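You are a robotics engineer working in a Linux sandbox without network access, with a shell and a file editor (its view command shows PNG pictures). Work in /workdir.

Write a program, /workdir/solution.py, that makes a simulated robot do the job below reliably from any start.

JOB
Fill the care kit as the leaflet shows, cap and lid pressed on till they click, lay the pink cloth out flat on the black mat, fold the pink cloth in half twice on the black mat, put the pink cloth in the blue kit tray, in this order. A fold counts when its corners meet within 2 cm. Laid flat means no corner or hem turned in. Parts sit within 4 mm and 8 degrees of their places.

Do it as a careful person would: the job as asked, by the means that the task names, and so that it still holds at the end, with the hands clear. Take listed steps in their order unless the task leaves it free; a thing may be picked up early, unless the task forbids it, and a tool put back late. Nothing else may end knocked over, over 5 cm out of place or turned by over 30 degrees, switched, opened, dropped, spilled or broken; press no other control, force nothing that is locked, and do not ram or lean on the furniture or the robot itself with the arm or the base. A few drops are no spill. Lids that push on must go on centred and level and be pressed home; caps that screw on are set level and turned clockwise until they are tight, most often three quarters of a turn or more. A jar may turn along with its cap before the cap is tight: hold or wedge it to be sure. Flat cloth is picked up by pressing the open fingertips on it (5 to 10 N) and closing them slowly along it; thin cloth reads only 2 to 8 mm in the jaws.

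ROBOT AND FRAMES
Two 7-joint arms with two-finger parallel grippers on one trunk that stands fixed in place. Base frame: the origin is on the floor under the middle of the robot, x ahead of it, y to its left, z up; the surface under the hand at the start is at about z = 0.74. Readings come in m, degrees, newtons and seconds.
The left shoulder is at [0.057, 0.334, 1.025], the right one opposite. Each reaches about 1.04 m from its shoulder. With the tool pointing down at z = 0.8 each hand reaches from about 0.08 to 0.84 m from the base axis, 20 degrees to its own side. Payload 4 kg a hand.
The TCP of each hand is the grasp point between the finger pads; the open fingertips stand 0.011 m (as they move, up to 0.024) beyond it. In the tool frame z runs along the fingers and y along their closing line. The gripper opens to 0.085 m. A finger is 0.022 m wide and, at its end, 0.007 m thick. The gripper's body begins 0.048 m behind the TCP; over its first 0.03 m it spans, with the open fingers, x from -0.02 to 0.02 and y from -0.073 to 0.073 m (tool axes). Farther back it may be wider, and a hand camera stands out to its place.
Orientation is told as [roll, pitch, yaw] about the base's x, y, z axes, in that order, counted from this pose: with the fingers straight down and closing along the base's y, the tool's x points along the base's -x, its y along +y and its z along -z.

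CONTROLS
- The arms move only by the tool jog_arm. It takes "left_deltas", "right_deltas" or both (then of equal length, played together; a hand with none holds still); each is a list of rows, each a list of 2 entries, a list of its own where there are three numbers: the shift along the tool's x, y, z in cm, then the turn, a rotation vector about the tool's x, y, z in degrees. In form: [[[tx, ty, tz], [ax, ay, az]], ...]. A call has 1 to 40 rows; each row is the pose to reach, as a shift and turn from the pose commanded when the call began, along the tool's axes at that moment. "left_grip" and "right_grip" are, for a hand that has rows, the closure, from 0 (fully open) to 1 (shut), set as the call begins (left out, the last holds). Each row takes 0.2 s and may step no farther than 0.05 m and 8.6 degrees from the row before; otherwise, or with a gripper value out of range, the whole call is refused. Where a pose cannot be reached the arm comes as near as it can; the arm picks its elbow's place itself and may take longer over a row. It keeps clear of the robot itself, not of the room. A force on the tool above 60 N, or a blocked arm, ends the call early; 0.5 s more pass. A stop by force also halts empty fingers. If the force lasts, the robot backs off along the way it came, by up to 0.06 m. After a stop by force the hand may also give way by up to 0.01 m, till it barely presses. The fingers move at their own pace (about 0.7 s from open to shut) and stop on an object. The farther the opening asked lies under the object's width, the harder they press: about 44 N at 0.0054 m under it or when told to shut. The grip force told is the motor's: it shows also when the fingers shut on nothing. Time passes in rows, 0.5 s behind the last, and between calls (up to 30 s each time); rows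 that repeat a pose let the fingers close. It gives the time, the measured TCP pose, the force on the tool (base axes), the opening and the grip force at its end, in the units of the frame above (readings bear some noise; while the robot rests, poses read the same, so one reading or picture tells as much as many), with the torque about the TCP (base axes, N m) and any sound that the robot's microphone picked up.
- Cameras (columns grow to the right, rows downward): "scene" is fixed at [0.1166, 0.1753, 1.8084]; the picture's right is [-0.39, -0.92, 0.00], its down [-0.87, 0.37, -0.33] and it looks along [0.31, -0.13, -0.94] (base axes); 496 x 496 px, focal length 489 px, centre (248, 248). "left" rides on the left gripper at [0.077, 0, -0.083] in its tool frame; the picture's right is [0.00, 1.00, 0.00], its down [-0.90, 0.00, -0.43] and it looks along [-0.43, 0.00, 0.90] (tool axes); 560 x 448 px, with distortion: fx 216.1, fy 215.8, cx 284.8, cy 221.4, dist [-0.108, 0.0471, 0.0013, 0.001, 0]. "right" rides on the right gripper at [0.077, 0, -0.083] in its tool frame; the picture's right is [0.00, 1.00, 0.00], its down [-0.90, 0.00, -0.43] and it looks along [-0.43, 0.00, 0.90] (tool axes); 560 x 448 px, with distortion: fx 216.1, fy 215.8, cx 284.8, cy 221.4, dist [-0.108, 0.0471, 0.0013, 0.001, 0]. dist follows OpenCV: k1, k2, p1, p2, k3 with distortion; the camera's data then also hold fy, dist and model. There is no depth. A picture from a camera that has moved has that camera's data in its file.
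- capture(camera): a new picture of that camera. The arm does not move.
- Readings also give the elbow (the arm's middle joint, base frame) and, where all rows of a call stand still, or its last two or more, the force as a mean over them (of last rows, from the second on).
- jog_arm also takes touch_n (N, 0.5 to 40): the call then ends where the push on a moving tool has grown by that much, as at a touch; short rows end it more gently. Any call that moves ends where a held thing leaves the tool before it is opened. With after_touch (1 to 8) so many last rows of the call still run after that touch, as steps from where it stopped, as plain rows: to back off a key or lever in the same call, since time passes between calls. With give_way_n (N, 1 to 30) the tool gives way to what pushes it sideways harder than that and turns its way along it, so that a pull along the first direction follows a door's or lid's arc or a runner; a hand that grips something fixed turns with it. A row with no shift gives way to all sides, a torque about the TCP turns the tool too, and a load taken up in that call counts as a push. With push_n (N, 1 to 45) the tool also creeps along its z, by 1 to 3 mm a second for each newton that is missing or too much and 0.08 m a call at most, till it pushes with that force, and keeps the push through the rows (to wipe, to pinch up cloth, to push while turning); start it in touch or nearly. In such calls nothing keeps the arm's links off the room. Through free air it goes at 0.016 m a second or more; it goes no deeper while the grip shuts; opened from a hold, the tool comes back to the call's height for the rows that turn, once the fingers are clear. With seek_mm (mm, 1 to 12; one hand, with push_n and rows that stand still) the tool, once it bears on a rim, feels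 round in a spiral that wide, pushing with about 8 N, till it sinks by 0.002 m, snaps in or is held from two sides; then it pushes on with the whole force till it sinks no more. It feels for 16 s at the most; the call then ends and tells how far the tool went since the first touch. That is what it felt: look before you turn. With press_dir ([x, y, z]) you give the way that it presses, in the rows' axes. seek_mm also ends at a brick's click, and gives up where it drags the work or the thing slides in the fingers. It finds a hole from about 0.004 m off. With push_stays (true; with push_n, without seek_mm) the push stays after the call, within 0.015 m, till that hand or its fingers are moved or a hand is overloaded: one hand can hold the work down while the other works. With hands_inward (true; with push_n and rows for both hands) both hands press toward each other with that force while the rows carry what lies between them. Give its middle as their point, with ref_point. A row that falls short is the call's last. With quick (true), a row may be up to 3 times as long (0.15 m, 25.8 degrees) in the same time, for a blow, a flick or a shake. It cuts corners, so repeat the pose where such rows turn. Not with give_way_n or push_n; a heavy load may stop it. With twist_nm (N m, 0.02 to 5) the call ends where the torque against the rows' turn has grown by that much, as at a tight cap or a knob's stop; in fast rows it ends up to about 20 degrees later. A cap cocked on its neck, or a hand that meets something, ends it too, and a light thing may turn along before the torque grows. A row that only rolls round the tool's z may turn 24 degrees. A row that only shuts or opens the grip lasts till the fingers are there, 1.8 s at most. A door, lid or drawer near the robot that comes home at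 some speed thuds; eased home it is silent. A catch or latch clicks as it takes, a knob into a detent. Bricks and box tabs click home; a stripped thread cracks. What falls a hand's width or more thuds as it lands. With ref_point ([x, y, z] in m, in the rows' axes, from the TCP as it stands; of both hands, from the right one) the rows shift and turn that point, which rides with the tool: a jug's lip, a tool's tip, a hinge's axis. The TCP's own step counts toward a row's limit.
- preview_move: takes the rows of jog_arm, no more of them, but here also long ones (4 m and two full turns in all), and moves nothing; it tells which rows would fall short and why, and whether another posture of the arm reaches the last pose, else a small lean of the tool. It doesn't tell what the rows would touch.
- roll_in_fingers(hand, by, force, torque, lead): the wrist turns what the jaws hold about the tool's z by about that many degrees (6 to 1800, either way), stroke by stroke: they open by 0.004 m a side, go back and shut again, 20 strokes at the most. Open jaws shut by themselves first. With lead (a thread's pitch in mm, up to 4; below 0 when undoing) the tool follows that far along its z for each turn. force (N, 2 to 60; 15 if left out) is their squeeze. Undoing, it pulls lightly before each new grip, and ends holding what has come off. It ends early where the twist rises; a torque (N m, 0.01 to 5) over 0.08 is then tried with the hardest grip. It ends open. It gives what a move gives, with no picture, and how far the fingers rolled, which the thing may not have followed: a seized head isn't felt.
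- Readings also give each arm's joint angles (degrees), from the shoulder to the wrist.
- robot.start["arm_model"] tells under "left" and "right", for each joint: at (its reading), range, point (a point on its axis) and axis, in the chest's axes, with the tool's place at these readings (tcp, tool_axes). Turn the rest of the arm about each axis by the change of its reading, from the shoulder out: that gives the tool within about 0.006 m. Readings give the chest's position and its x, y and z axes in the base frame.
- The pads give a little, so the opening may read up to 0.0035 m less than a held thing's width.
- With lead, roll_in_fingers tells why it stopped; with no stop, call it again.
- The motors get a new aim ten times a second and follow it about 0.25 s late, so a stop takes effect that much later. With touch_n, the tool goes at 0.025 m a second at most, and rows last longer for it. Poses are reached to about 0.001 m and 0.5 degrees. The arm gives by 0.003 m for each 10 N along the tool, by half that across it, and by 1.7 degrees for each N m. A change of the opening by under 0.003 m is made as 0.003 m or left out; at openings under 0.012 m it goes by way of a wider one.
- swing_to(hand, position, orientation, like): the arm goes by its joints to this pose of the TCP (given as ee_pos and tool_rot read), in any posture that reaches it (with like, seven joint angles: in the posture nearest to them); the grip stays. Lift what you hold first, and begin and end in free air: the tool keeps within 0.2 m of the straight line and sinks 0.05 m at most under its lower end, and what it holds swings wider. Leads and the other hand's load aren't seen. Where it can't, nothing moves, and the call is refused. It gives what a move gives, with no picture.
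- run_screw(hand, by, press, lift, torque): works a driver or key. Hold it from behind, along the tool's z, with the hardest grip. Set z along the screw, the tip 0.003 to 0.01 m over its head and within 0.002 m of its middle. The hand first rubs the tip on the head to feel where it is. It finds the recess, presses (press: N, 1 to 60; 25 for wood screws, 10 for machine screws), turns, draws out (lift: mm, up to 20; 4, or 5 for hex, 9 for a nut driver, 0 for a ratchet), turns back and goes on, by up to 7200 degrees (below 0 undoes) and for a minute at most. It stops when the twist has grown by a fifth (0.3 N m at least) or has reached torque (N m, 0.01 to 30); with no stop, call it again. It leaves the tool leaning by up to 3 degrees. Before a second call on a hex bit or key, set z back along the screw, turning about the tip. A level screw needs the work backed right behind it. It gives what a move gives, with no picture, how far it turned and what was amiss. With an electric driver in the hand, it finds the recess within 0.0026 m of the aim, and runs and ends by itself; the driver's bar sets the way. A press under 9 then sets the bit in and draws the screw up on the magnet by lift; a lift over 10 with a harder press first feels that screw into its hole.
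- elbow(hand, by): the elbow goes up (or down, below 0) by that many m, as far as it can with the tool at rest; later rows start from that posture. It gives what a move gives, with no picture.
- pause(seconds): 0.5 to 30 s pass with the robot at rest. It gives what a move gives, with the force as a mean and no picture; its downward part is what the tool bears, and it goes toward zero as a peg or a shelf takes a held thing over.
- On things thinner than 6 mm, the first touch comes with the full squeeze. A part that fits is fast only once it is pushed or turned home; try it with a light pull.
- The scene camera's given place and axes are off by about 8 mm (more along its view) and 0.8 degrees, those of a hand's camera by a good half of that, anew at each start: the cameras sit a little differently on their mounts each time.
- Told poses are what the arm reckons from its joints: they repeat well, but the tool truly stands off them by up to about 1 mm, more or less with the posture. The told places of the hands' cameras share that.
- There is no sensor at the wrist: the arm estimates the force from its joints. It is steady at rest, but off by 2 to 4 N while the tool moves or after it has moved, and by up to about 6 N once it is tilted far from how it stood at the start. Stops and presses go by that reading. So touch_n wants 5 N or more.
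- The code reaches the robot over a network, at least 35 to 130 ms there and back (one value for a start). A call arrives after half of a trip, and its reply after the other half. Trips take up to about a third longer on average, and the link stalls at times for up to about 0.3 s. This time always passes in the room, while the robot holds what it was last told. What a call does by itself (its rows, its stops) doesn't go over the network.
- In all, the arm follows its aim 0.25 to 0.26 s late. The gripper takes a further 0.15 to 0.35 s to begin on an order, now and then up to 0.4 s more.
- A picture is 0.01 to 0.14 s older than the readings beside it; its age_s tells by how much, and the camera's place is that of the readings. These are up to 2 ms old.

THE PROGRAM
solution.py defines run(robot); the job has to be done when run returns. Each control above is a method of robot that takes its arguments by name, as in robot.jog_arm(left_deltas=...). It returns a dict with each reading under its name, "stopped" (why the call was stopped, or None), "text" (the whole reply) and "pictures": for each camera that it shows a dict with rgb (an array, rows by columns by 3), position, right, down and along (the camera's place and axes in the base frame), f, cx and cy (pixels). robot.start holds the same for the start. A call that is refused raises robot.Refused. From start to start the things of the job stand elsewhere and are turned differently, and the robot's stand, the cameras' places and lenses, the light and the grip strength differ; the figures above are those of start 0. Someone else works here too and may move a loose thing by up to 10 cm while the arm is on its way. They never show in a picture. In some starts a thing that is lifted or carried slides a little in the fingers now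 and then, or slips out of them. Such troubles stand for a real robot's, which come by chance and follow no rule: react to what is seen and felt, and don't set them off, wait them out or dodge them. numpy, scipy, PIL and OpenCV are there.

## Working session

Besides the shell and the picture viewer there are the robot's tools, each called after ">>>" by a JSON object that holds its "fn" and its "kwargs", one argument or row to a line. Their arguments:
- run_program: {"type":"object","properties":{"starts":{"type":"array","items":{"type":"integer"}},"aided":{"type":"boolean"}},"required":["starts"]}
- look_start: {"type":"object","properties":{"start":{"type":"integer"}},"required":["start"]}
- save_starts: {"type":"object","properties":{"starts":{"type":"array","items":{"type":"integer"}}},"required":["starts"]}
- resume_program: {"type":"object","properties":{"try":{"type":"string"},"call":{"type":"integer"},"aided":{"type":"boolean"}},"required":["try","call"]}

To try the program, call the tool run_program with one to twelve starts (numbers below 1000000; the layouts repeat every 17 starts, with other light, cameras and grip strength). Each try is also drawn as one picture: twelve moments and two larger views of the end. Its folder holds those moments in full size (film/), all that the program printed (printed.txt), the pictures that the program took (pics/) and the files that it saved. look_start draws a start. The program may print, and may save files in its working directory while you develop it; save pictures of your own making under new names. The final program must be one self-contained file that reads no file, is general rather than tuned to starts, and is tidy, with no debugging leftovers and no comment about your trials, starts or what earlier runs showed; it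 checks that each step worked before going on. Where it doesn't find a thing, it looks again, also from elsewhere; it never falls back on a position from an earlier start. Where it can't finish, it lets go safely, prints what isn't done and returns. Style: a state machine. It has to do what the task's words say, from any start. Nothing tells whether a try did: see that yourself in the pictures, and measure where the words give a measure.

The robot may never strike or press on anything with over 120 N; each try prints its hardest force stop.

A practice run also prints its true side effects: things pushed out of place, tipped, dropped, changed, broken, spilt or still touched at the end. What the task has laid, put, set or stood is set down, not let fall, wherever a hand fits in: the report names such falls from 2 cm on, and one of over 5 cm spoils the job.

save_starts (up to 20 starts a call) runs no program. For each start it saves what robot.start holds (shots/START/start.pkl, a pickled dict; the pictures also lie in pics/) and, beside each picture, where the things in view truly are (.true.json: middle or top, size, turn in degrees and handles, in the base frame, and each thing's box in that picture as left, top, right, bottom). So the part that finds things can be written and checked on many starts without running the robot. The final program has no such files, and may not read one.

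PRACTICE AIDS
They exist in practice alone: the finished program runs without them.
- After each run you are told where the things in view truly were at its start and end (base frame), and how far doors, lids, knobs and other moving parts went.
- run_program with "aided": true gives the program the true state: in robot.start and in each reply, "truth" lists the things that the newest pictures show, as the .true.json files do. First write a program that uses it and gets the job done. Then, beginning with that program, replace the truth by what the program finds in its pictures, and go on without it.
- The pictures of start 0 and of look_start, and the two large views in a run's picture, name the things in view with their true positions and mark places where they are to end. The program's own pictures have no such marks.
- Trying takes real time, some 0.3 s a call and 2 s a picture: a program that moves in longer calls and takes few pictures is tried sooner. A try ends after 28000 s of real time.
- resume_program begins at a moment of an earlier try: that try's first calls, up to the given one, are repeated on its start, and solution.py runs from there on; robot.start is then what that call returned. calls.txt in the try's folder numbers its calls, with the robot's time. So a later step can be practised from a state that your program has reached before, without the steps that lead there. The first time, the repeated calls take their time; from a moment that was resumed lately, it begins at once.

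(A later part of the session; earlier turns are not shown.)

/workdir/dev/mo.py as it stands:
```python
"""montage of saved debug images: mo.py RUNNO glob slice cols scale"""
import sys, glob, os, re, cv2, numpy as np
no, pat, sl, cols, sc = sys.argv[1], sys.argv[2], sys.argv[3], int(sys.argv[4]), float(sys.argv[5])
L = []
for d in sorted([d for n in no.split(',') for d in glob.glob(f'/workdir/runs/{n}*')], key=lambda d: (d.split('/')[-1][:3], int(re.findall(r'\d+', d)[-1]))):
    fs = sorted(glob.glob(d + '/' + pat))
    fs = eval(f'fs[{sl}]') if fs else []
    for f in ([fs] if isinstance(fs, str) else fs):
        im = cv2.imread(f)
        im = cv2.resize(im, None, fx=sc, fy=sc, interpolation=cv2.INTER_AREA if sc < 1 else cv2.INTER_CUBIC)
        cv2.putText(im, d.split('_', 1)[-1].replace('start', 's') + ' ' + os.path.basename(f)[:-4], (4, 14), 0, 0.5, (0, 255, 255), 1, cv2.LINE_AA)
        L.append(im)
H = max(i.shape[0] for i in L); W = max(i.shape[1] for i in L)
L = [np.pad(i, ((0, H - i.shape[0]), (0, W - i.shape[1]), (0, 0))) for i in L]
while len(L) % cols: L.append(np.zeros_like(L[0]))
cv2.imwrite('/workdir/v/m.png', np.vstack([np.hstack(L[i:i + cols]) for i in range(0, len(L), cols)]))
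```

```bash
cd /workdir; cat dev/p4.py dev/e24.py dev/res.py dev/mk.sh dev/show.sh
```

```text
def over(job, tag, z=.003):
    job.look_at_cloth(TABLE + z); say(job, tag); _note(tag)
def trail(job, holds, onward, end, wipe=0.025, drag=0.035, top=0.165, low=0.006, film=True):
    """lift the doubled cloth, and trail it down so that the held line ends at end (middle of the hands)"""
    H = job.hands; tips = {h: H.pose[h].tip for h in holds}; mid = at(np.mean(list(tips.values()), 0), TABLE)
    def st(p, z): return {h: reaching(h, [0, 0, tip_length(0)], at(tips[h] - mid + p, TABLE + z), holds[h].pose.heading) for h in holds}
    job.carry([st(mid, .04)], .012); say(job, f'lifted jaws {[H.opening(h) for h in holds]}'); film and shot(job, 'lift')
    begin = end - onward * (0.133 + drag)
    job.carry([st(mid, top), st(begin - onward * .02, top)], .02); say(job, 'hanging'); film and shot(job, 'hang')
    job.carry([st(begin, .128), st(begin + onward * .07, .07), st(end - onward * .025, .02), st(end, low)], .015); say(job, 'down'); film and shot(job, 'down')
    job.let_go(*holds, wipes={h: onward * wipe for h in holds})
def fold1(job, grip=MIDDLE, inset=0.055, **kw):
    nr, fr, fl, nl = job.shape.corners(); r, l = (nr + fr) / 2, (nl + fl) / 2; across = unit(l - r); onward = np.cross(across, UP)
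    holds = {'left': job.best_hold('left', l - across * inset, onward, grip), 'right': job.best_hold('right', r + across * inset, onward, grip)}
    job.pinch(holds); say(job, f'pinched {[job.hands.opening(h) for h in holds]}')
    trail(job, holds, onward, at((l + r) / 2, TABLE) + onward * .07, **kw); over(job, 'fold1')
def regrip(job, hand, point, closing, height=.004, opening=.04):
    H = job.hands; hold = job.best_hold(hand, point, closing, Grip(opening, opening / 2, 0, 0))
    job.come_down(hand, hold.closed_to(opening, TABLE + .01), opening); H.move(**{hand: hold.closed_to(opening, TABLE + height)}, step=.006)
    for o in np.arange(opening - .012, .012, -.012): H.play({hand: [hold.closed_to(o, TABLE + height)]}, o)
    H.play({hand: [hold.closed_to(.004, TABLE + height)] * 3}, 0.0); return hold
def fold2(job, grip=MIDDLE, inside=0.006, second=0.075, lift=0.0, **kw):
    H = job.hands; nr, fr, fl, nl = job.shape.corners(); along = unit(at(nr + fr - nl - fl, 0)); back = np.cross(along, UP)
    spine = job.shape.hem(-back, (fr + fl) / 2)
    hold = job.best_hold('left', spine + back * inside, along, grip); job.pinch({'left': hold}); say(job, f'pinched {H.opening("left")}'); shot(job, 'pinch')
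    if second:
        if lift: q = H.pose['left']; H.move(left=[q.shifted(UP * lift), q], step=.01)
        job.let_go('left'); over(job, 'ridge')
        hold = regrip(job, 'left', spine + back * second, along); say(job, f'regripped {H.opening("left")}')
    trail(job, {'left': hold}, along, at(H.pose['left'].tip, TABLE) + along * .07, **kw); over(job, 'fold2', .005)
def watch(job, tag, hand='right'):
    H = job.hands
    q = lookout(hand, job.mat.world([0.0, -0.30, 0]), 0.24, -85, -27)
    if norm(H.pose[hand].point - q.point) > .01: H.move(**{hand: [H.pose[hand].at_least(TABLE + .2), q.at_least(TABLE + .2), q]}, opening=FULL_OPENING)
    v = H.look(hand); cv2.imwrite(f'shot_{SPY.n:03d}_{tag}.png', v.rgb[::-1, ::-1, ::-1].astype(np.uint8)); say(job, tag)
def result(job, tag='end'):
    over(job, tag, .005); C = SPY.C(); d = [norm(C[i] - C[j]) for i in range(4) for j in range(i)]
    print('SAY RESULT', tag, 'gaps', _i(d), 'area', round(job.shape.area / SIDE ** 2 * 100)); _note(f'max{max(_i(d))}')
def tipat(hand, p, z, heading, pitch=0.0): return reaching(hand, [0, 0, tip_length(0)], at(p, TABLE + z), heading, pitch)
def strip(job):
    nr, fr, fl, nl = job.shape.corners(); along = unit(at(nl + fl - nr - fr, 0))
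    return nr, fr, fl, nl, along, np.cross(along, UP)   # along: to the left; second: away from the robot
def conv2(job, wipe=0.015, short=0.031, grip=TWO_LAYERS, where=0.5):
    H = job.hands; nr, fr, fl, nl, along, far = strip(job)
    hold = job.best_hold('left', job.shape.hem(-along, nr + (fr - nr) * where), along, grip); job.pinch({'left': hold}); print('SAY jaws', H.opening('left')); say(job, 'pinched')
    holds = {'left': hold}; starts = {'left': H.pose['left'].tip}; ends = {'left': nl + (fl - nl) * where - along * short}
    job.carry(job.arc(holds, starts, ends, ((0.12, 0.045), (0.4, 0.09))), 0.02); watch(job, 'up')
    job.carry(job.arc(holds, starts, ends, ((0.7, 0.08), (0.95, 0.04), (1, 0.009))), 0.02); watch(job, 'down')
    job.let_go('left', wipes={'left': along * wipe}); watch(job, 'off'); result(job)
def slay2(job, grip=TWO_LAYERS, where=0.5):
    H = job.hands; nr, fr, fl, nl, along, far = strip(job)
    hold = job.best_hold('left', job.shape.hem(along, nl + (fl - nl) * where), -along, grip); job.pinch({'left': hold}); print('SAY jaws', H.opening('left')); say(job, 'pinched')
    p = at(H.pose['left'].tip, TABLE); hd = hold.pose.heading
    def go(pts, step=.02): H.move(left=[tipat('left', p + along * y, z, hd) for y, z in pts], step=step)
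    go([(0, .04), (-.03, .15), (-.06, .27)]); watch(job, 'hang')
    go([(-.02, .27), (-.06, .235), (-.15, .16), (-.20, .11)]); watch(job, 'half'); shot(job, 'half')
    e = SPY.C()[:2].mean(0) if SPY.C()[:2, 2].mean() < SPY.C()[2:, 2].mean() else SPY.C()[2:].mean(0); y = (e - p) @ along - .041
    go([(y - .09, .09), (y - .03, .05), (y, .008)]); watch(job, 'down')
    job.let_go('left'); watch(job, 'off'); result(job)
def endlift(job, inside=0.008, grip=MIDDLE, pitch=0.0):
    H = job.hands; nr, fr, fl, nl, along, far = strip(job)
    spine = job.shape.hem(far, (fr + fl) / 2)
    hold = job.best_hold('left', spine - far * inside, along, grip); job.pinch({'left': hold}); print('SAY jaws', H.opening('left')); watch(job, 'pinched')
    p = at(H.pose['left'].tip, TABLE); hd = hold.pose.heading
    def go(pts, step=.02): H.move(left=[tipat('left', p + along * y + far * x, z, hd) for x, y, z in pts], step=step)
    go([(0, 0, .06)], .01); watch(job, 'lift60')
    go([(0, 0, .12)], .01); watch(job, 'lift120')
    go([(0, .04, .2)]); watch(job, 'hang')
    go([(0, .06, .17), (0, 0, .10), (0, -.07, .03), (0, -.10, .008)]); watch(job, 'down')
    job.let_go('left', wipes={'left': -along * .02}); watch(job, 'off'); result(job)
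def pleat(job, slack=.045, drag=.03):
    H = job.hands; tips = {h: H.pose[h].tip for h in ('left', 'right')}; across = unit(at(tips['left'] - tips['right'], 0)); far = np.cross(across, UP)
    H.move(**{h: tipat(h, tips[h] - s * across * slack / 2 + far * drag, .008, H.pose[h].heading, 15) for h, s in (('left', 1), ('right', -1))}, step=.006)
    print('SAY headings', H.pose['left'].angles, H.pose['right'].angles); shot(job, 'pushed'); say(job, 'pushed')
    job.let_go('left', 'right', wipes={h: far * .02 for h in tips}); watch(job, 'off'); over(job, 'pleat')
def close_up(job, tag, hand='left'):
    v = job.hands.look(hand); q = job.hands.pose[hand]
    u, w = v.project(q.point + q.axes[:, 2] * .02).astype(int)
    cv2.imwrite(f'cu_{SPY.n:03d}_{tag}.png', cv2.resize(v.rgb[w - 70:w + 40, u - 85:u + 85, ::-1].astype(np.uint8), None, fx=2, fy=2, interpolation=cv2.INTER_CUBIC))
def pinch2(job, hold, rolls, depth=.004, film=True, hand='left', step=.006):
    """rolls: list of (ploughed mm, roll)"""
    H = job.hands; w = hold.grip.opening; level = TABLE
    def pose(o, z):
        r = np.interp((w - o) * 1000, *zip(*rolls)); return replace(hold, grip=replace(hold.grip, roll=r)).closed_to(o, z)
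    job.come_down(hand, pose(w, TABLE), w)
    H.bear_down({hand: [pose(w, TABLE - d) for d in (-0.009, -0.003, 0.002, 0.005, 0.005)]}, w)
    level += H.measured(hand).point[2] - pose(w, TABLE).point[2]
    film and close_up(job, 'down')
    for k, o in enumerate(np.arange(w - step, 0.0115, -step)):
        H.bear_down({hand: [pose(o, level - depth)] * 2}, o); film and k % film == film - 1 and close_up(job, f'{o*1000:.0f}')
    H.bear_down({hand: [pose(.004, level - .002)] * 3}, 0.0); H.bear_down({hand: [pose(.004, level + .003)] * 2}, 0.0); film and close_up(job, 'shut')
def try_end(job, side, grip, rolls, where=.5, **kw):
    H = job.hands; over(job, 'before'); nr, fr, fl, nl, along, far = strip(job); n, f = (nl, fl) if side > 0 else (nr, fr)
    hold = job.best_hold('left', job.shape.hem(side * along, n + (f - n) * where), -side * along, grip)
    pinch2(job, hold, rolls, **kw); say(job, f'pinched {H.opening("left")}')
    q = H.pose['left']; H.move(left=q.shifted(UP * .08 - side * along * .02), step=.015); close_up(job, 'lift'); say(job, f'lifted {H.opening("left")}')
    H.move(left=q.shifted(UP * .002), step=.015); job.let_go('left', wipes={'left': side * along * .012})
FLEX = [(0, 2), (12, 2), (18, -8), (24, -16), (60, -16)]
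SPINE = Grip(0.042, 0.003, 2.0)
def jaw(hand, on_tool, p, heading, roll, pitch=0.0): return Pose(p, heading, pitch, roll).holding(np.array(on_tool), p)
def scoop(job, inset=.07, lift=.07, tilt=45, w=.05, under=.012, lean=20):
    H = job.hands; nr, fr, fl, nl, along, far = strip(job)
    H.move(left=jaw('left', [0, 0, 0], at((nl + fl) / 2 + along * .16, TABLE + .2), bearing(far), -tilt))
    hold = job.best_hold('right', job.shape.hem(far, fl - along * inset), -far, SPINE); job.pinch({'right': hold}); say(job, f'spine {H.opening("right")} {hold.pose.angles}')
    p = at(H.pose['right'].tip, TABLE); hd = hold.pose.heading
    H.move(right=[tipat('right', p - far * .004, .03, hd, lean / 2), tipat('right', p - far * .012, lift, hd, lean)], step=.012); say(job, 'raised')
    e = at((nl + fl) / 2, TABLE); heading = bearing(far); low = [0, -w / 2, tip_length(w)]; z = .007 * math.sin(math.radians(tilt)) + .002
    out = jaw('left', low, e + along * .05 + UP * z, heading, -tilt)
    H.move(left=[out.shifted(UP * .12 + along * .04), out.shifted(UP * .03), out], opening=w); shot(job, 'out')
    H.move(left=out.shifted(-along * (.05 + under)), step=.008); shot(job, 'in'); say(job, 'in')
    H.play({'left': [H.pose['left']] * 4}, 0.0); shot(job, 'shut'); say(job, f'shut {H.opening("left")}')
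    H.move(right=tipat('right', p, .012, hd, lean / 2), step=.012)
    job.let_go('right', wipes={'right': far * .02}); shot(job, 'alone'); watch(job, 'alone')
    return heading, along, far
def slay3(job, heading, along, far, tilt=45, depth=.025):
    H = job.hands; p = at(H.pose['left'].tip, TABLE); T = [0, 0, tip_length(0)]
    def go(pts, step=.02, x=0.0): H.move(left=[jaw('left', T, p + along * y + far * x + UP * z, heading, -r) for y, z, r in pts], step=step)
    go([(-.005, .05, 40), (-.04, .16, 20), (-.06, .29, 0)]); watch(job, 'hang')
    go([(-.02, .285, 0), (-.06, .25, 0), (-.15, .17, 0), (-.19, .125, 0)]); watch(job, 'half'); shot(job, 'half')
    C = SPY.C(); e = C[:2].mean(0) if C[:2, 2].mean() < C[2:, 2].mean() else C[2:].mean(0); y = (e - p) @ along - depth; x = (e - p) @ far + .075
    go([(y - .09, .10, 20), (y - .03, .05, 40), (y, .011, tilt)], x=x); watch(job, 'down'); shot(job, 'down')
    q = H.pose['left']; H.play({'left': [q] * 2}, .012)
    H.move(left=[q.shifted(along * .04), q.shifted(along * .05 + UP * .05)], step=.008); watch(job, 'off'); result(job)
def scene(job, tag):
    p = job.hands.robot.capture(camera='scene')['pictures']['scene']; d = job.hands.pose['left'].tip - np.array(p['position'])
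    u, w = (np.array([d @ p['right'], d @ p['down']]) / (d @ p['along']) * p['f'] + [p['cx'], p['cy']]).astype(int)
    cv2.imwrite(f'shot_{SPY.n:03d}_{tag}.png', cv2.resize(p['rgb'][max(0, w - 90):w + 90, max(0, u - 112):u + 113, ::-1], (560, 448), interpolation=cv2.INTER_CUBIC))
def book(job, g=.018, top=.175, drag=.04, rise=.014, back=15, wipe=.02, film=True):
    H = job.hands; T = [0, 0, tip_length(0)]; tips = {h: H.pose[h].tip for h in ('left', 'right')}
    a = norm(tips['left'] - tips['right']) / 2; end = job.mat.world([-.02, -.09, 0]); begin = end + [0, .13 + drag, 0]
    def both(c, gap, phi=90, roll=40, dz=0.0, tw=0.0):
        return {h: jaw(h, T, c + [0, s * gap / 2, dz * (s > 0)], -s * (90 - phi), -s * roll + tw) for h, s in (('left', 1), ('right', -1))}
    c = at(begin + [0, .02, 0], TABLE + top)
    job.carry([both(c, 2 * a - .003, 0, 0)], .02)
    job.carry([both(c, 2 * a * f + g * (f < .5), phi, roll) for phi, f, roll in ((20, .96, 5), (45, .8, 20), (70, .48, 35), (90, 0, 40))], .012); say(job, 'closed'); film and shot(job, 'closed')
    job.carry([both(at(begin, TABLE + .128), g), both(at(begin, TABLE + .07) - [0, .07, 0], g, dz=rise / 2, tw=5)], .015); say(job, 'half'); film and shot(job, 'half')
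    job.carry([both(at(end, TABLE + .02) + [0, .025, 0], g, dz=rise, tw=5), both(at(end, TABLE + .008), g, dz=rise, tw=5)], .012); say(job, 'down'); film and shot(job, 'down')
    r = H.pose['right']; H.play({'right': [r] * 2}, .012)
    H.move(right=[r.shifted([0, -.03, 0]), r.shifted([0, -.05, .04]), r.shifted([0, -.1, .16])], step=.01); say(job, 'right off'); film and shot(job, 'roff'); film and watch(job, 'roff')
    l = H.pose['left']; H.move(left=jaw('left', T, at(r.tip, TABLE + .012), 0, back), step=.006); say(job, 'left down'); film and watch(job, 'ldown')
    l = H.pose['left']; H.play({'left': [l] * 2}, .02); H.move(left=[l.shifted([0, -wipe, 0]), l.shifted([0, -wipe - .01, .05])], step=.008); film and watch(job, 'off')
    if not film: H.move(right=REST['right'])
    result(job)
WIDE = Grip(0.072, 0.003, 1.2)
def slay4(job, side=1, grip=WIDE, where=0.5, wipe=.06, wz=.010, drag=.03, film=True):
    H = job.hands; nr, fr, fl, nl, along, far = strip(job); out = along * side; n, f = (nl, fl) if side > 0 else (nr, fr)
    edge = job.shape.hem(out, n + (f - n) * where); d = (edge - n) @ far; flap = grip.opening - grip.outside
    hold = job.best_hold('left', edge, -out, grip); job.pinch({'left': hold}); say(job, f'pinched {H.opening("left")}'); film and close_up(job, 'shut')
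    p = at(H.pose['left'].tip, TABLE); hd = hold.pose.heading; L = SIDE - flap; h = SIDE / 2 - flap
    def go(pts, step=.02): H.move(left=[tipat('left', p + out * y, z, hd) for y, z in pts], step=step)
    go([(0, .04), (-.02, .15), (0, L + .025)]); say(job, f'hang {H.opening("left")}'); film and watch(job, 'hang')
    go([(.025, L + .02), (0, L - .01), (-.04 - drag, L - .05), (-.11 - drag, h + .035), (-.135 - drag, h + .012)], .015); say(job, 'half'); v = shot(job, 'half')
    shape, _ = cloth_shape(v, job.mat.origin, job.room, TABLE + .002)
    t = min(shape.tips, key=lambda t: t.point @ (far - out))
    _, a, _ = line_through(shape.stretch(t.index, 10 * side, 90 * side)); a = -a   # long open edge, toward the end
    _, e, _ = line_through(shape.stretch(t.index, -10 * side, -100 * side))
    turn = wrap(bearing(a + np.cross(UP, e) * side) - bearing(out)); o2, f2 = spin(turn) @ out, spin(turn) @ far
    print('SAY free end', _i(t.point - job.mat.origin), 'turn', round(turn, 1), round(wrap(bearing(a) - bearing(out)), 1), round(wrap(bearing(e) - bearing(far)), 1))
    q = at(t.point, TABLE) + f2 * d - o2 * flap
    H.move(left=[tipat('left', q - o2 * y, z, hd + turn) for y, z in ((.05, .075), (.015, .04), (0, wz))], step=.012); say(job, 'down'); film and watch(job, 'down')
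    job.let_go('left', wipes={'left': o2 * wipe}); film and watch(job, 'off'); H.move(right=REST['right']); result(job)
def seed(job, inside, lift):
    H = job.hands; nr, fr, fl, nl, along, far = strip(job)
    hold = job.best_hold('left', job.shape.hem(far, (fr + fl) / 2) - far * inside, along, MIDDLE); job.pinch({'left': hold}); say(job, f'seeded {H.opening("left")}')
    q = H.pose['left']
    if lift: H.move(left=[q.shifted(UP * lift), q.shifted(UP * .015)], step=.01); say(job, 'lifted')
    job.let_go('left')
def plough(job, geo, by=.03, w=.075, film=True):
    H = job.hands; nr, fr, fl, nl, along, far = geo
    ends = {'left': ((nl + fl) / 2, along), 'right': ((nr + fr) / 2, -along)}
    def pose(h, d, z): e, o = ends[h]; return fingertips_on(at(e + o * (d + .011), TABLE + z), bearing(-o), 0, 0, w)
    H.move(left=[H.pose['left'].at_least(TABLE + .1), pose('left', .012, .07)], opening=w)
    H.move(right=pose('right', .012, .12), opening=w); H.move(**{h: pose(h, .012, .006) for h in ends}, step=.02)
    H.bear_down(H.paths({h: [pose(h, .012, -.002), pose(h, -by, -.002), pose(h, -by, -.002)] for h in ends}, .004)); say(job, 'ploughed'); film and shot(job, 'ploughed')
    H.move(**{h: [pose(h, -by + .004, .004), pose(h, -by + .02, .1)] for h in ends}, step=.015); H.move(right=REST['right'])
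def ridge_fold(job, geo, w=.06, z=.004, film=True, **kw):
    H = job.hands; nr, fr, fl, nl, along, far = geo; c = (nr + fr + fl + nl) / 4
    hold = regrip(job, 'left', c, along, z, w); say(job, f'gripped {H.opening("left")}'); film and close_up(job, 'grip')
    p = at(H.pose['left'].tip, TABLE); hd = hold.pose.heading; top = .165; drag = .035; end = p - along * .075; begin = end + along * (.125 + drag)
    def go(pts, step=.02): H.move(left=[tipat('left', q, z, hd) for q, z in pts], step=step)
    go([(p, .05), (p, top), (begin + along * .02, top)]); say(job, 'hang'); film and watch(job, 'hang')
    go([(begin, .12), (begin - along * .07, .065), (end + along * .025, .02), (end, .008)], .015); say(job, 'down')
    job.let_go('left', wipes={'left': -along * .025}); H.move(right=REST['right']); result(job)
def _run(robot):
    job = setup(robot); v = variant(); print('SAY variant', v)
    over(job, 'start'); geo = strip(job); seed(job, *[(.075, 0), (.012, .05)][v]); plough(job, geo); over(job, 'ridge'); ridge_fold(job, geo)


# ---- set-up for resumed experiments (aided): truth for mat and tray, no obstacles
def setup(robot, mat=(0.432, 0.08), mount=(0.00025,0.00195,-0.0047,0.00213,-0.0015,0.0072)):
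    robot.start = robot.pause(seconds=0.5)
    hands = Hands(robot); kit = KitJob(hands); hands.mounts['left'] = np.array(mount)
    kit.tray = Place(np.array([mat[0] - .007, mat[1] - .34, TABLE]))
    for n in KIT_ORDER: kit.seated[n] = kit.tray.local(kit.seat_of(n))
    job = SPY.job = ClothJob(hands, kit.tray, kit.standing())
    job.mat = Place(at(mat, TABLE))
    job.room = Room(job.mat, [], job.tray, job.standing)
    job.room.gaps = np.maximum(job.mat.origin[0] + 0.25 - square(job.mat.origin + grid(0.6, Room.STEP))[..., 0], 0)
    return job
def variant():
    f = '/workdir/dev/counter'; n = int(open(f).read()); open(f, 'w').write(str(n + 1)); return n
def shot(job, tag, hand='left'):
    v = job.hands.look(hand); cv2.imwrite(f'shot_{SPY.n:03d}_{tag}.png', v.rgb[..., ::-1].astype(np.uint8)); return v
def say(job, tag):
    print('SAY', tag, _i(SPY.C() - job.mat.origin), 'top', _i(SPY.T('cloth')['top_z'] - TABLE), SPY.T('cloth')['lies_open'])
#!/bin/bash
# mk.sh [extra dev files]: build solution.py with the development wrapper
cd /workdir; cat src/*.py dev/spy.py "$@" > solution.py; python3 -m py_compile solution.py
#!/bin/bash
# show.sh RUNS(comma) [cols] [scale]: SAY lines and one montage of tagged shots, close-ups and top views in call order
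cd /workdir; date +%T
for n in ${1//,/ }; do grep -h SAY runs/$n*/log.txt | cut -c5-150
 for d in runs/$n*; do rm -f $d/z_*; for f in $d/shot_*_*.png $d/cu_*.png $(ls $d/dbg_*.png | tail -n +${4:-2}); do [ -f $f ] && b=$(basename $f) && cp $f $d/z_${b#*_}; done; done; done
python3 dev/mo.py $1 'z_*' ':' ${2:-4} ${3:-0.7}
```

```bash
cd /workdir; cat src/20_view.py src/40_cloth.py
```

```text
# ---------------------------------------------------------------------------- pictures

TABLE_COLOUR = np.array([77.0, 145.0, 123.0])
COLOURS = ('table', 'tray', 'grey', 'white', 'dark', 'red', 'orange', 'brown', 'yellow', 'green',
           'blue', 'purple')


def sort_colours(rgb):
    """How well each pixel fits each of COLOURS, with the green table as the white balance."""
    red, green, blue = np.moveaxis(rgb, -1, 0)
    table = rgb[(green > 1.4 * red) & (green > 0.98 * blue) & (green > 50)]
    gain = TABLE_COLOUR / np.median(table, 0) if len(table) > 500 else 1.0
    balanced = (cv2.GaussianBlur(rgb, (0, 0), 0.6) * gain / 255).astype(np.float32)
    hue, sat, value = np.moveaxis(cv2.cvtColor(balanced, cv2.COLOR_RGB2HSV), -1, 0)

    def tint(middle, half, least):
        return ramp(np.abs(wrap(hue - middle)), half + 8, half) * ramp(sat, least - 0.12, least)

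    pale = ramp(sat, 0.36, 0.24)
    glare = np.maximum(tint(42, 20, 0.2), pale) * ramp(value, 0.55, 0.7)
    return np.stack([
        tint(161, 7, 0.33), tint(217, 10, 0.36), pale * ramp(value, 0.22, 0.32),
        pale * ramp(value, 0.36, 0.52), np.maximum(ramp(value, 0.2, 0.13), pale * ramp(value, 0.5, 0.4)),
        tint(0, 9, 0.55), np.maximum(tint(33, 14, 0.3) * ramp(value, 0.4, 0.55), glare), tint(27, 15, 0.42),
        tint(60, 12, 0.5), tint(134, 11, 0.5), tint(212, 10, 0.62), tint(270, 15, 0.28)], -1)


class View:
    """A picture by the camera of the hand at pose. mount (a turn and a shift) corrects the camera's place."""

    def __init__(self, picture, pose, opening, mount):
        self.rgb = picture['rgb'].astype(np.float32)
        self.told_origin = pose.point + pose.axes @ CAMERA_ON_TOOL
        self.told_axes = Rotation.from_matrix(
            np.array([picture['right'], picture['down'], picture['along']]).T).as_matrix()
        self.focal = np.array([picture['f'], picture.get('fy', picture['f'])])
        self.centre = np.array([picture['cx'], picture['cy']]) - 0.5
        self.dist = np.array(picture.get('dist', np.zeros(5)), float)
        self.remount(mount)
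        self.colours = sort_colours(self.rgb)
        hidden = np.pad(np.zeros(np.subtract(self.rgb.shape[:2], 2), np.uint8), 1, constant_values=1)
        for piece in hand_pieces(opening)[:8]:
            pixels = self.project(pose.point + piece @ pose.axes.T)
            cv2.fillConvexPoly(hidden, cv2.convexHull(pixels.astype(np.int32)), 1)
        self.free = cv2.dilate(hidden, np.ones((9, 9))) == 0

    def remount(self, mount):
        self.axes = self.told_axes @ Rotation.from_rotvec(mount[:3]).as_matrix()
        self.origin = self.told_origin + self.told_axes @ mount[3:]

    def project(self, points):
        local = (points - self.origin) @ self.axes
        depth = np.maximum(local[..., 2], 1e-3)
        x, y = local[..., 0] / depth, local[..., 1] / depth
        k1, k2, p1, p2, k3 = self.dist
        r2 = np.minimum(x * x + y * y, 6.0)
        gain = 1 + r2 * (k1 + r2 * (k2 + r2 * k3))
        bent = np.stack([x * gain + 2 * p1 * x * y + p2 * (r2 + 2 * x * x),
                         y * gain + 2 * p2 * x * y + p1 * (r2 + 2 * y * y)], -1)
        return bent * self.focal + self.centre

    def pixels(self, points):
        u, v = np.moveaxis(np.rint(self.project(points).clip(-1, 1e4)).astype(int), -1, 0)
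        return v.clip(0, self.rgb.shape[0] - 1), u.clip(0, self.rgb.shape[1] - 1)

    def shows(self, points):
        return self.free[self.pixels(points)]

    def sample(self, image, points):
        pixels = np.moveaxis(self.project(points)[..., ::-1], -1, 0)
        return map_coordinates(image, pixels, order=1, mode='nearest')

    def colour_at(self, points, colour):
        """How well the points fit a colour, given by its name or by one number for each point."""
        return self.colours[(*self.pixels(points), COLOURS.index(colour) if isinstance(colour, str) else colour)]

    def edges(self, image, points, normals, span):
        """For each point: how far along its normal the image rises most steeply, and by how much."""
        step = 0.0002
        offsets = np.arange(-span - 0.002, span + 0.002, step)
        profile = self.sample(image, points[:, None] + offsets[:, None] * normals[:, None])
        slope = gaussian_filter1d(profile, 3.0, axis=1, order=1, mode='nearest')
        peak = slope[:, 10:-10].argmax(1) + 10
        before, top, after = (slope[np.arange(len(points)), peak + k] for k in (-1, 0, 1))
        fine = np.clip(0.5 * (before - after) / np.minimum(before - 2 * top + after, -1e-9), -1, 1)
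        clear = (top >= before) & (top >= after) & self.shows(points)
        return offsets[peak] + step * fine, top * clear


def opened(mask, size):
    """The mask without what is thinner than size."""
    return cv2.morphologyEx(mask.astype(np.uint8), cv2.MORPH_OPEN, np.ones((size, size))) > 0


def largest(mask):
    """The mask's largest connected patch."""
    count, labels, stats, _ = cv2.connectedComponentsWithStats(mask.astype(np.uint8))
    return labels == 1 + stats[1:, cv2.CC_STAT_AREA].argmax() if count > 1 else mask


def spot_rectangle(view, colour, z, least_area):
    """The middle, the sides and the turn of the largest patch of this colour at height z, or None."""
    cells = at(view.origin, z) + grid(0.5, 0.005)
    patch = cells[largest(opened(square(view.shows(cells) & (view.colour_at(cells, colour) > 0.5)), 7)).ravel()]
    return cv2.minAreaRect(patch[:, :2].astype(np.float32)) if len(patch) * 0.005 ** 2 > least_area else None


@dataclass(frozen=True, eq=False)
class Outline:
    """Points on a thing's edges, in its own frame; the normals lead to where shade(rgb) is higher."""
    points: np.ndarray
    normals: np.ndarray
    shade: np.ndarray


def rectangle(low, high, z):
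    """Points on a rectangle's sides, clear of its corners, and their outward normals."""
    points, normals = [], []
    for along, across in ((0, 1), (1, 0)):
        for side, sign in ((low, -1), (high, 1)):
            for t in np.linspace(low[along] + 0.015, high[along] - 0.015, 24):
                points.append(np.eye(3)[along] * t + np.eye(3)[across] * side[across] + UP * z)
                normals.append(np.eye(3)[across] * sign)
    return np.array(points), np.array(normals)


def align(outline, place, views, mount=None):
    """Moves place till the outline lies on the edges in the views; corrects mount too if given.

    Returns the place, the mount and the share of the outline in view that found its edge.
    """
    def placed(x):
        return Place(at(x[:2], place.origin[2]), math.degrees(x[2]))

    def misfits(x):
        moved = placed(x).world(outline.points)
        found = [] if mount is None else [x[3:6] / 0.03, x[6:] / 0.02]
        for view, (keep, pixels, across) in zip(views, seen):
            if mount is not None:
                view.remount(x[3:])
            found.append(((view.project(moved[keep]) - pixels) * across).sum(1))
        return np.concatenate(found)

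    x = np.r_[place.origin[:2], math.radians(place.turn), [] if mount is None else mount]
    for span in (0.014, 0.008, 0.004, 0.002, 0.002):
        points, normals = placed(x).world(outline.points), outline.normals @ spin(placed(x).turn).T
        seen = []
        for view in views:
            offsets, strength = view.edges(view.rgb @ outline.shade, points, normals, span)
            keep = strength > 0.35
            edge = (points + offsets[:, None] * normals)[keep]
            pixels = view.project(edge)
            tangent = unit(view.project(edge + 0.001 * np.cross(UP, normals[keep])) - pixels)
            seen.append((keep, pixels, tangent[:, ::-1] * [1, -1]))
        if sum(keep.sum() for keep, _, _ in seen) < 30:
            return place, mount, 0.0
        x = least_squares(misfits, x, loss='cauchy', f_scale=150 * span, x_scale=0.001).x
    good = (np.abs(misfits(x)) < 0.8).sum() / sum(view.shows(points).sum() for view in views)
    return placed(x), x[3:], good


# ---------------------------------------------------------------------------- the cloth

SIDE = 0.298
MAT_HALF = np.array([0.195, 0.22])
MAT_OUTLINE = Outline(*rectangle(-MAT_HALF, MAT_HALF, 0.0), np.array([-0.5, 1.0, 0.0]))


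def spot_mat(view):
    """A rough place of the black mat, or None."""
    black = spot_rectangle(view, 'dark', TABLE, 0.06)
    if black is None or abs(max(black[1]) - 2 * MAT_HALF[1]) > 0.04:
        return None
    middle, sides, turn = black
    return Place(at(middle, TABLE), wrap(2 * (turn + 90 * (sides[0] > sides[1]))) / 2)


def is_pink(rgb):
    red, green, blue = np.moveaxis(rgb, -1, 0)
    excess = 0.65 * red + 0.35 * blue - green
    return (excess > np.maximum(12, 0.12 * red)) & (blue > 0.85 * green) & (red > 0.97 * blue) & (green > 0.35 * red)


class Room:
    """What the hands must keep clear of at the mat: the filled kit, and all that hides the table behind the mat."""

    STEP = 0.005

    def __init__(self, mat, views, tray, standing):
        self.mat, self.tray, self.standing = mat, tray, standing
        cells = mat.origin + grid(0.6, self.STEP)
        on_mat = self.margin(cells) > -0.005
        free = (cells[:, 0] < mat.origin[0] + 0.13) | (np.abs(tray.local(cells)[:, :2]) < TRAY_HALF + 0.015).all(1)
        for view in views:
            free |= view.shows(cells) & ((view.colour_at(cells, 'table') > 0.4) | is_pink(view.rgb[view.pixels(cells)])
                                         | on_mat & (view.colour_at(cells, 'dark') > 0.5))
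        self.first, self.gaps = cells[0], distance_transform_edt(~opened(square(~free), 5)) * self.STEP

    def margin(self, points):
        """How far inside the mat's edges the points lie."""
        return (MAT_HALF - np.abs(self.mat.local(points)[..., :2])).min(-1)

    def gap(self, points):
        """How far the points lie from what stands behind the mat."""
        index = np.rint((points - self.first) / self.STEP).astype(int).clip(0, len(self.gaps) - 1)
        return self.gaps[index[..., 0], index[..., 1]]

    def admits(self, pose, body):
        """Is there room for the hand, given by the points of its body, at pose?"""
        points = pose.point + body @ pose.axes.T
        return self.gap(points).min() > 0.012 and clearance(points, self.tray, self.standing) > 0.008

    def touching(self, hand, point, heading, opening=0.0, level=False, most=54):
        """The pose with the fingertips on point that leans least, or None. If level, both touch."""
        body = np.vstack(hand_pieces(opening))
        for pitch, roll in LEANS:
            if math.hypot(pitch, roll) > most:
                return None
            if roll == 0 or not level and pitch % 9 == roll % 9 == 0:
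                pose = fingertips_on(point, heading, pitch, roll, opening)
                if reachable(hand, pose) and reachable(hand, pose.shifted(UP * 0.04)) and self.admits(pose, body):
                    return pose


def fingertips_on(point, heading, pitch, roll, opening):
    """The pose in which the fingertips' middle is over point and their lowest edge as high as it."""
    pose = Pose(point, heading, pitch, roll)
    edge = np.abs(pose.axes[2, :2]) @ [0.011, opening / 2 + 0.007]
    return pose.holding([0, 0, tip_length(opening)], point + UP * edge)


def line_through(points):
    """A line's middle and direction, and how far the points stray from it."""
    middle = points.mean(0)
    along = np.linalg.svd(points - middle, full_matrices=False)[2][0]
    along *= np.sign(along @ (points[-1] - points[0]))
    return middle, along, np.abs((points - middle) @ np.cross(UP, along)).max()


def crossing(point, along, other, other_along):
    return point + along * np.linalg.lstsq(np.array([along, -other_along]).T, other - point, rcond=None)[0][0]


def hem_shift(view, points, outward):
    """How far outward the cloth's edge lies from the points where it was."""
    offsets, strength = view.edges(np.maximum(view.rgb @ [1, -1, 0], 0), points, np.tile(-outward, (len(points), 1)), 0.025)
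    return -np.median(offsets[strength > 0.3]) if (strength > 0.3).sum() > 3 else 0.0


@dataclass(frozen=True, eq=False)
class Tip:
    """A point where the cloth's outline turns. flaw is near 0 where it looks like a true, flat corner."""
    index: int
    point: np.ndarray
    ahead: np.ndarray  # the outline's direction from here, counterclockwise
    behind: np.ndarray  # and clockwise
    angle: float
    flaw: float


class Shape:
    """The cloth as seen from above. Its outline has a point each mm, counterclockwise."""

    def __init__(self, outline):
        self.outline = outline
        moments = cv2.moments((outline[:, :2] * 1000).astype(np.float32))
        self.area = moments['m00'] / 1e6
        self.middle = at(np.array([moments['m10'], moments['m01']]) / moments['m00'] / 1000, outline[0, 2])
        behind, ahead = (np.roll(outline, shift, 0) - outline for shift in (14, -14))
        angles = np.degrees(np.arctan2(np.cross(ahead, behind)[:, 2], (ahead * behind).sum(1))) % 360
        self.tips = [self.tip(k) for k in np.flatnonzero(angles < 140)
                     if angles[k] == angles.take(k + np.arange(-12, 13), mode='wrap').min()]

    def stretch(self, index, first, last):
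        """The outline's points from first to last mm beyond index."""
        return self.outline.take(index + np.arange(first, last, np.sign(last)), 0, mode='wrap')

    def tip(self, index):
        (middle, ahead, stray), (other, behind, other_stray) = (
            line_through(self.stretch(index, 5 * way, 30 * way)) for way in (1, -1))
        angle = (bearing(behind) - bearing(ahead)) % 360
        apex = crossing(middle, ahead, other, behind)
        blunt = norm(self.stretch(index, -6, 7) - apex).min()
        bowed = max(line_through(self.stretch(index, 5 * way, 70 * way))[2] for way in (1, -1))
        flaw = (abs(angle - 90) / 10 + max(0, blunt - 0.0015) / 0.001 + max(0, stray - 0.0006, other_stray - 0.0006) / 0.0007
                + min(1.0, max(0, bowed - 0.002) / 0.003))
        return Tip(index, apex if blunt < 0.005 else self.outline[index], ahead, behind, angle, flaw)

    def edge(self, tip, way, distance):
        """The outline at this distance from the tip, counterclockwise (way 1) or clockwise (-1):
        its point, its direction away from the tip, and how far it strays from a straight line on the way."""
        mm = round(distance * 1000)
        point, along, _ = line_through(self.stretch(tip.index, (mm - 16) * way, (mm + 17) * way))
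        return point, along, line_through(self.stretch(tip.index, 5 * way, (mm + 17) * way))[2]

    def corners(self):
        """Where the lines of its four sides meet: near right, far right, far left, near left."""
        middle, _, turn = cv2.minAreaRect(self.outline[:, :2].astype(np.float32))
        offsets, sides = self.outline - at(middle, self.middle[2]), []
        for outward in (towards(wrap(4 * turn) / 4 + a) for a in (180, -90, 0, 90)):
            along = offsets @ np.cross(UP, outward)
            side = self.outline[(offsets @ outward > 0) & (np.abs(along) < 0.75 * along.max())]
            x, y, *point = cv2.fitLine(side[:, :2].astype(np.float32) * 1000, cv2.DIST_HUBER, 0, 0.01, 0.01).ravel()
            sides.append((at(point, self.middle[2] * 1000) / 1000, at((x, y), 0)))
        return np.array([crossing(*sides[k], *sides[(k + 1) % 4]) for k in range(4)])

    def shortfalls(self):
        """Points round the whole square that fits best, and how far each lies from the outline."""
        corners = self.corners()
        turn = bearing(corners[1] + corners[2] - corners[0] - corners[3] + np.cross(corners[2] + corners[3] - corners[0] - corners[1], UP))
        place = Place(corners.mean(0), turn)
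        local = np.array([(x, y, 0) for x, y in itertools.product((-1, -0.5, 0, 0.5, 1), repeat=2) if max(abs(x), abs(y)) == 1])
        points = place.world(local * SIDE / 2)
        return points, norm(points[:, None] - self.outline).min(1)

    def is_flat(self):
        return self.area > 0.965 * SIDE ** 2 and self.shortfalls()[1].max() < 0.011

    def worst_side(self):
        """The way from the middle to where most is missing."""
        points, missing = self.shortfalls()
        return unit(points[missing.argmax()] - self.middle)

    def hem(self, outward, point):
        """The outline's outermost point on the line through point, as a finger's width meets it."""
        beside = np.abs((self.outline - point) @ np.cross(UP, outward))
        return point + outward * ((self.outline[beside < beside.min() + 0.01] - point) @ outward).max()

    def share_beyond(self, a, b):
        """The share of the area that lies to the right of the line from a to b."""
        right = np.cross(UP, unit(a - b))
        cut = self.outline - np.minimum((self.outline - a) @ right, 0)[:, None] * right
        return cv2.contourArea(cut[:, :2].astype(np.float32)) / self.area


def cloth_shape(view, middle, room, z=TABLE):
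    """The shape of the cloth round middle, or None, and whether all of it is in view."""
    cells = at(middle, z) + grid(0.34, 0.001)
    image = square(np.stack([view.sample(view.rgb[..., k], cells) for k in range(3)], -1))
    red, shown = image[..., 0], square(view.shows(cells))
    glaring = (red > 200) & square((room.margin(cells) > 0) & (room.gap(cells) > 0.01))
    mask = largest(opened(shown & (is_pink(cv2.GaussianBlur(image, (0, 0), 1)) | glaring), 7)).astype(np.uint8)
    if mask.sum() < 3000:
        return None, False
    # The edge lies where the red is halfway between the cloth's and the ground's.
    inside, near = (grow(mask, np.ones((7, 7))) > 0 for grow in (cv2.erode, cv2.dilate))
    high, low = (cv2.GaussianBlur(red * zone, (0, 0), 4) / (cv2.GaussianBlur(np.float32(zone), (0, 0), 4) + 1e-9)
                 for zone in (inside, ~near))
    mask = inside | near & np.where(high > low + 25, red > (high + low) / 2, mask > 0)
    contour = max(cv2.findContours(mask.astype(np.uint8), cv2.RETR_EXTERNAL, cv2.CHAIN_APPROX_NONE)[0], key=len)[:, 0]
    outline = gaussian_filter1d(square(cells)[contour[:, 1], contour[:, 0]], 1.0, axis=0, mode='wrap')
    outline = outline[::int(np.sign(cv2.contourArea(outline[:, :2].astype(np.float32), True)))]
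    outline = np.vstack([outline, outline[:1]])
    run = np.r_[0, np.cumsum(norm(np.diff(outline, axis=0)))]
    outline = np.stack([np.interp(np.arange(0, run[-1], 0.001), run, column) for column in outline.T], -1)
    return Shape(outline), bool(np.pad(shown[1:-1, 1:-1], 1)[near].all())
```

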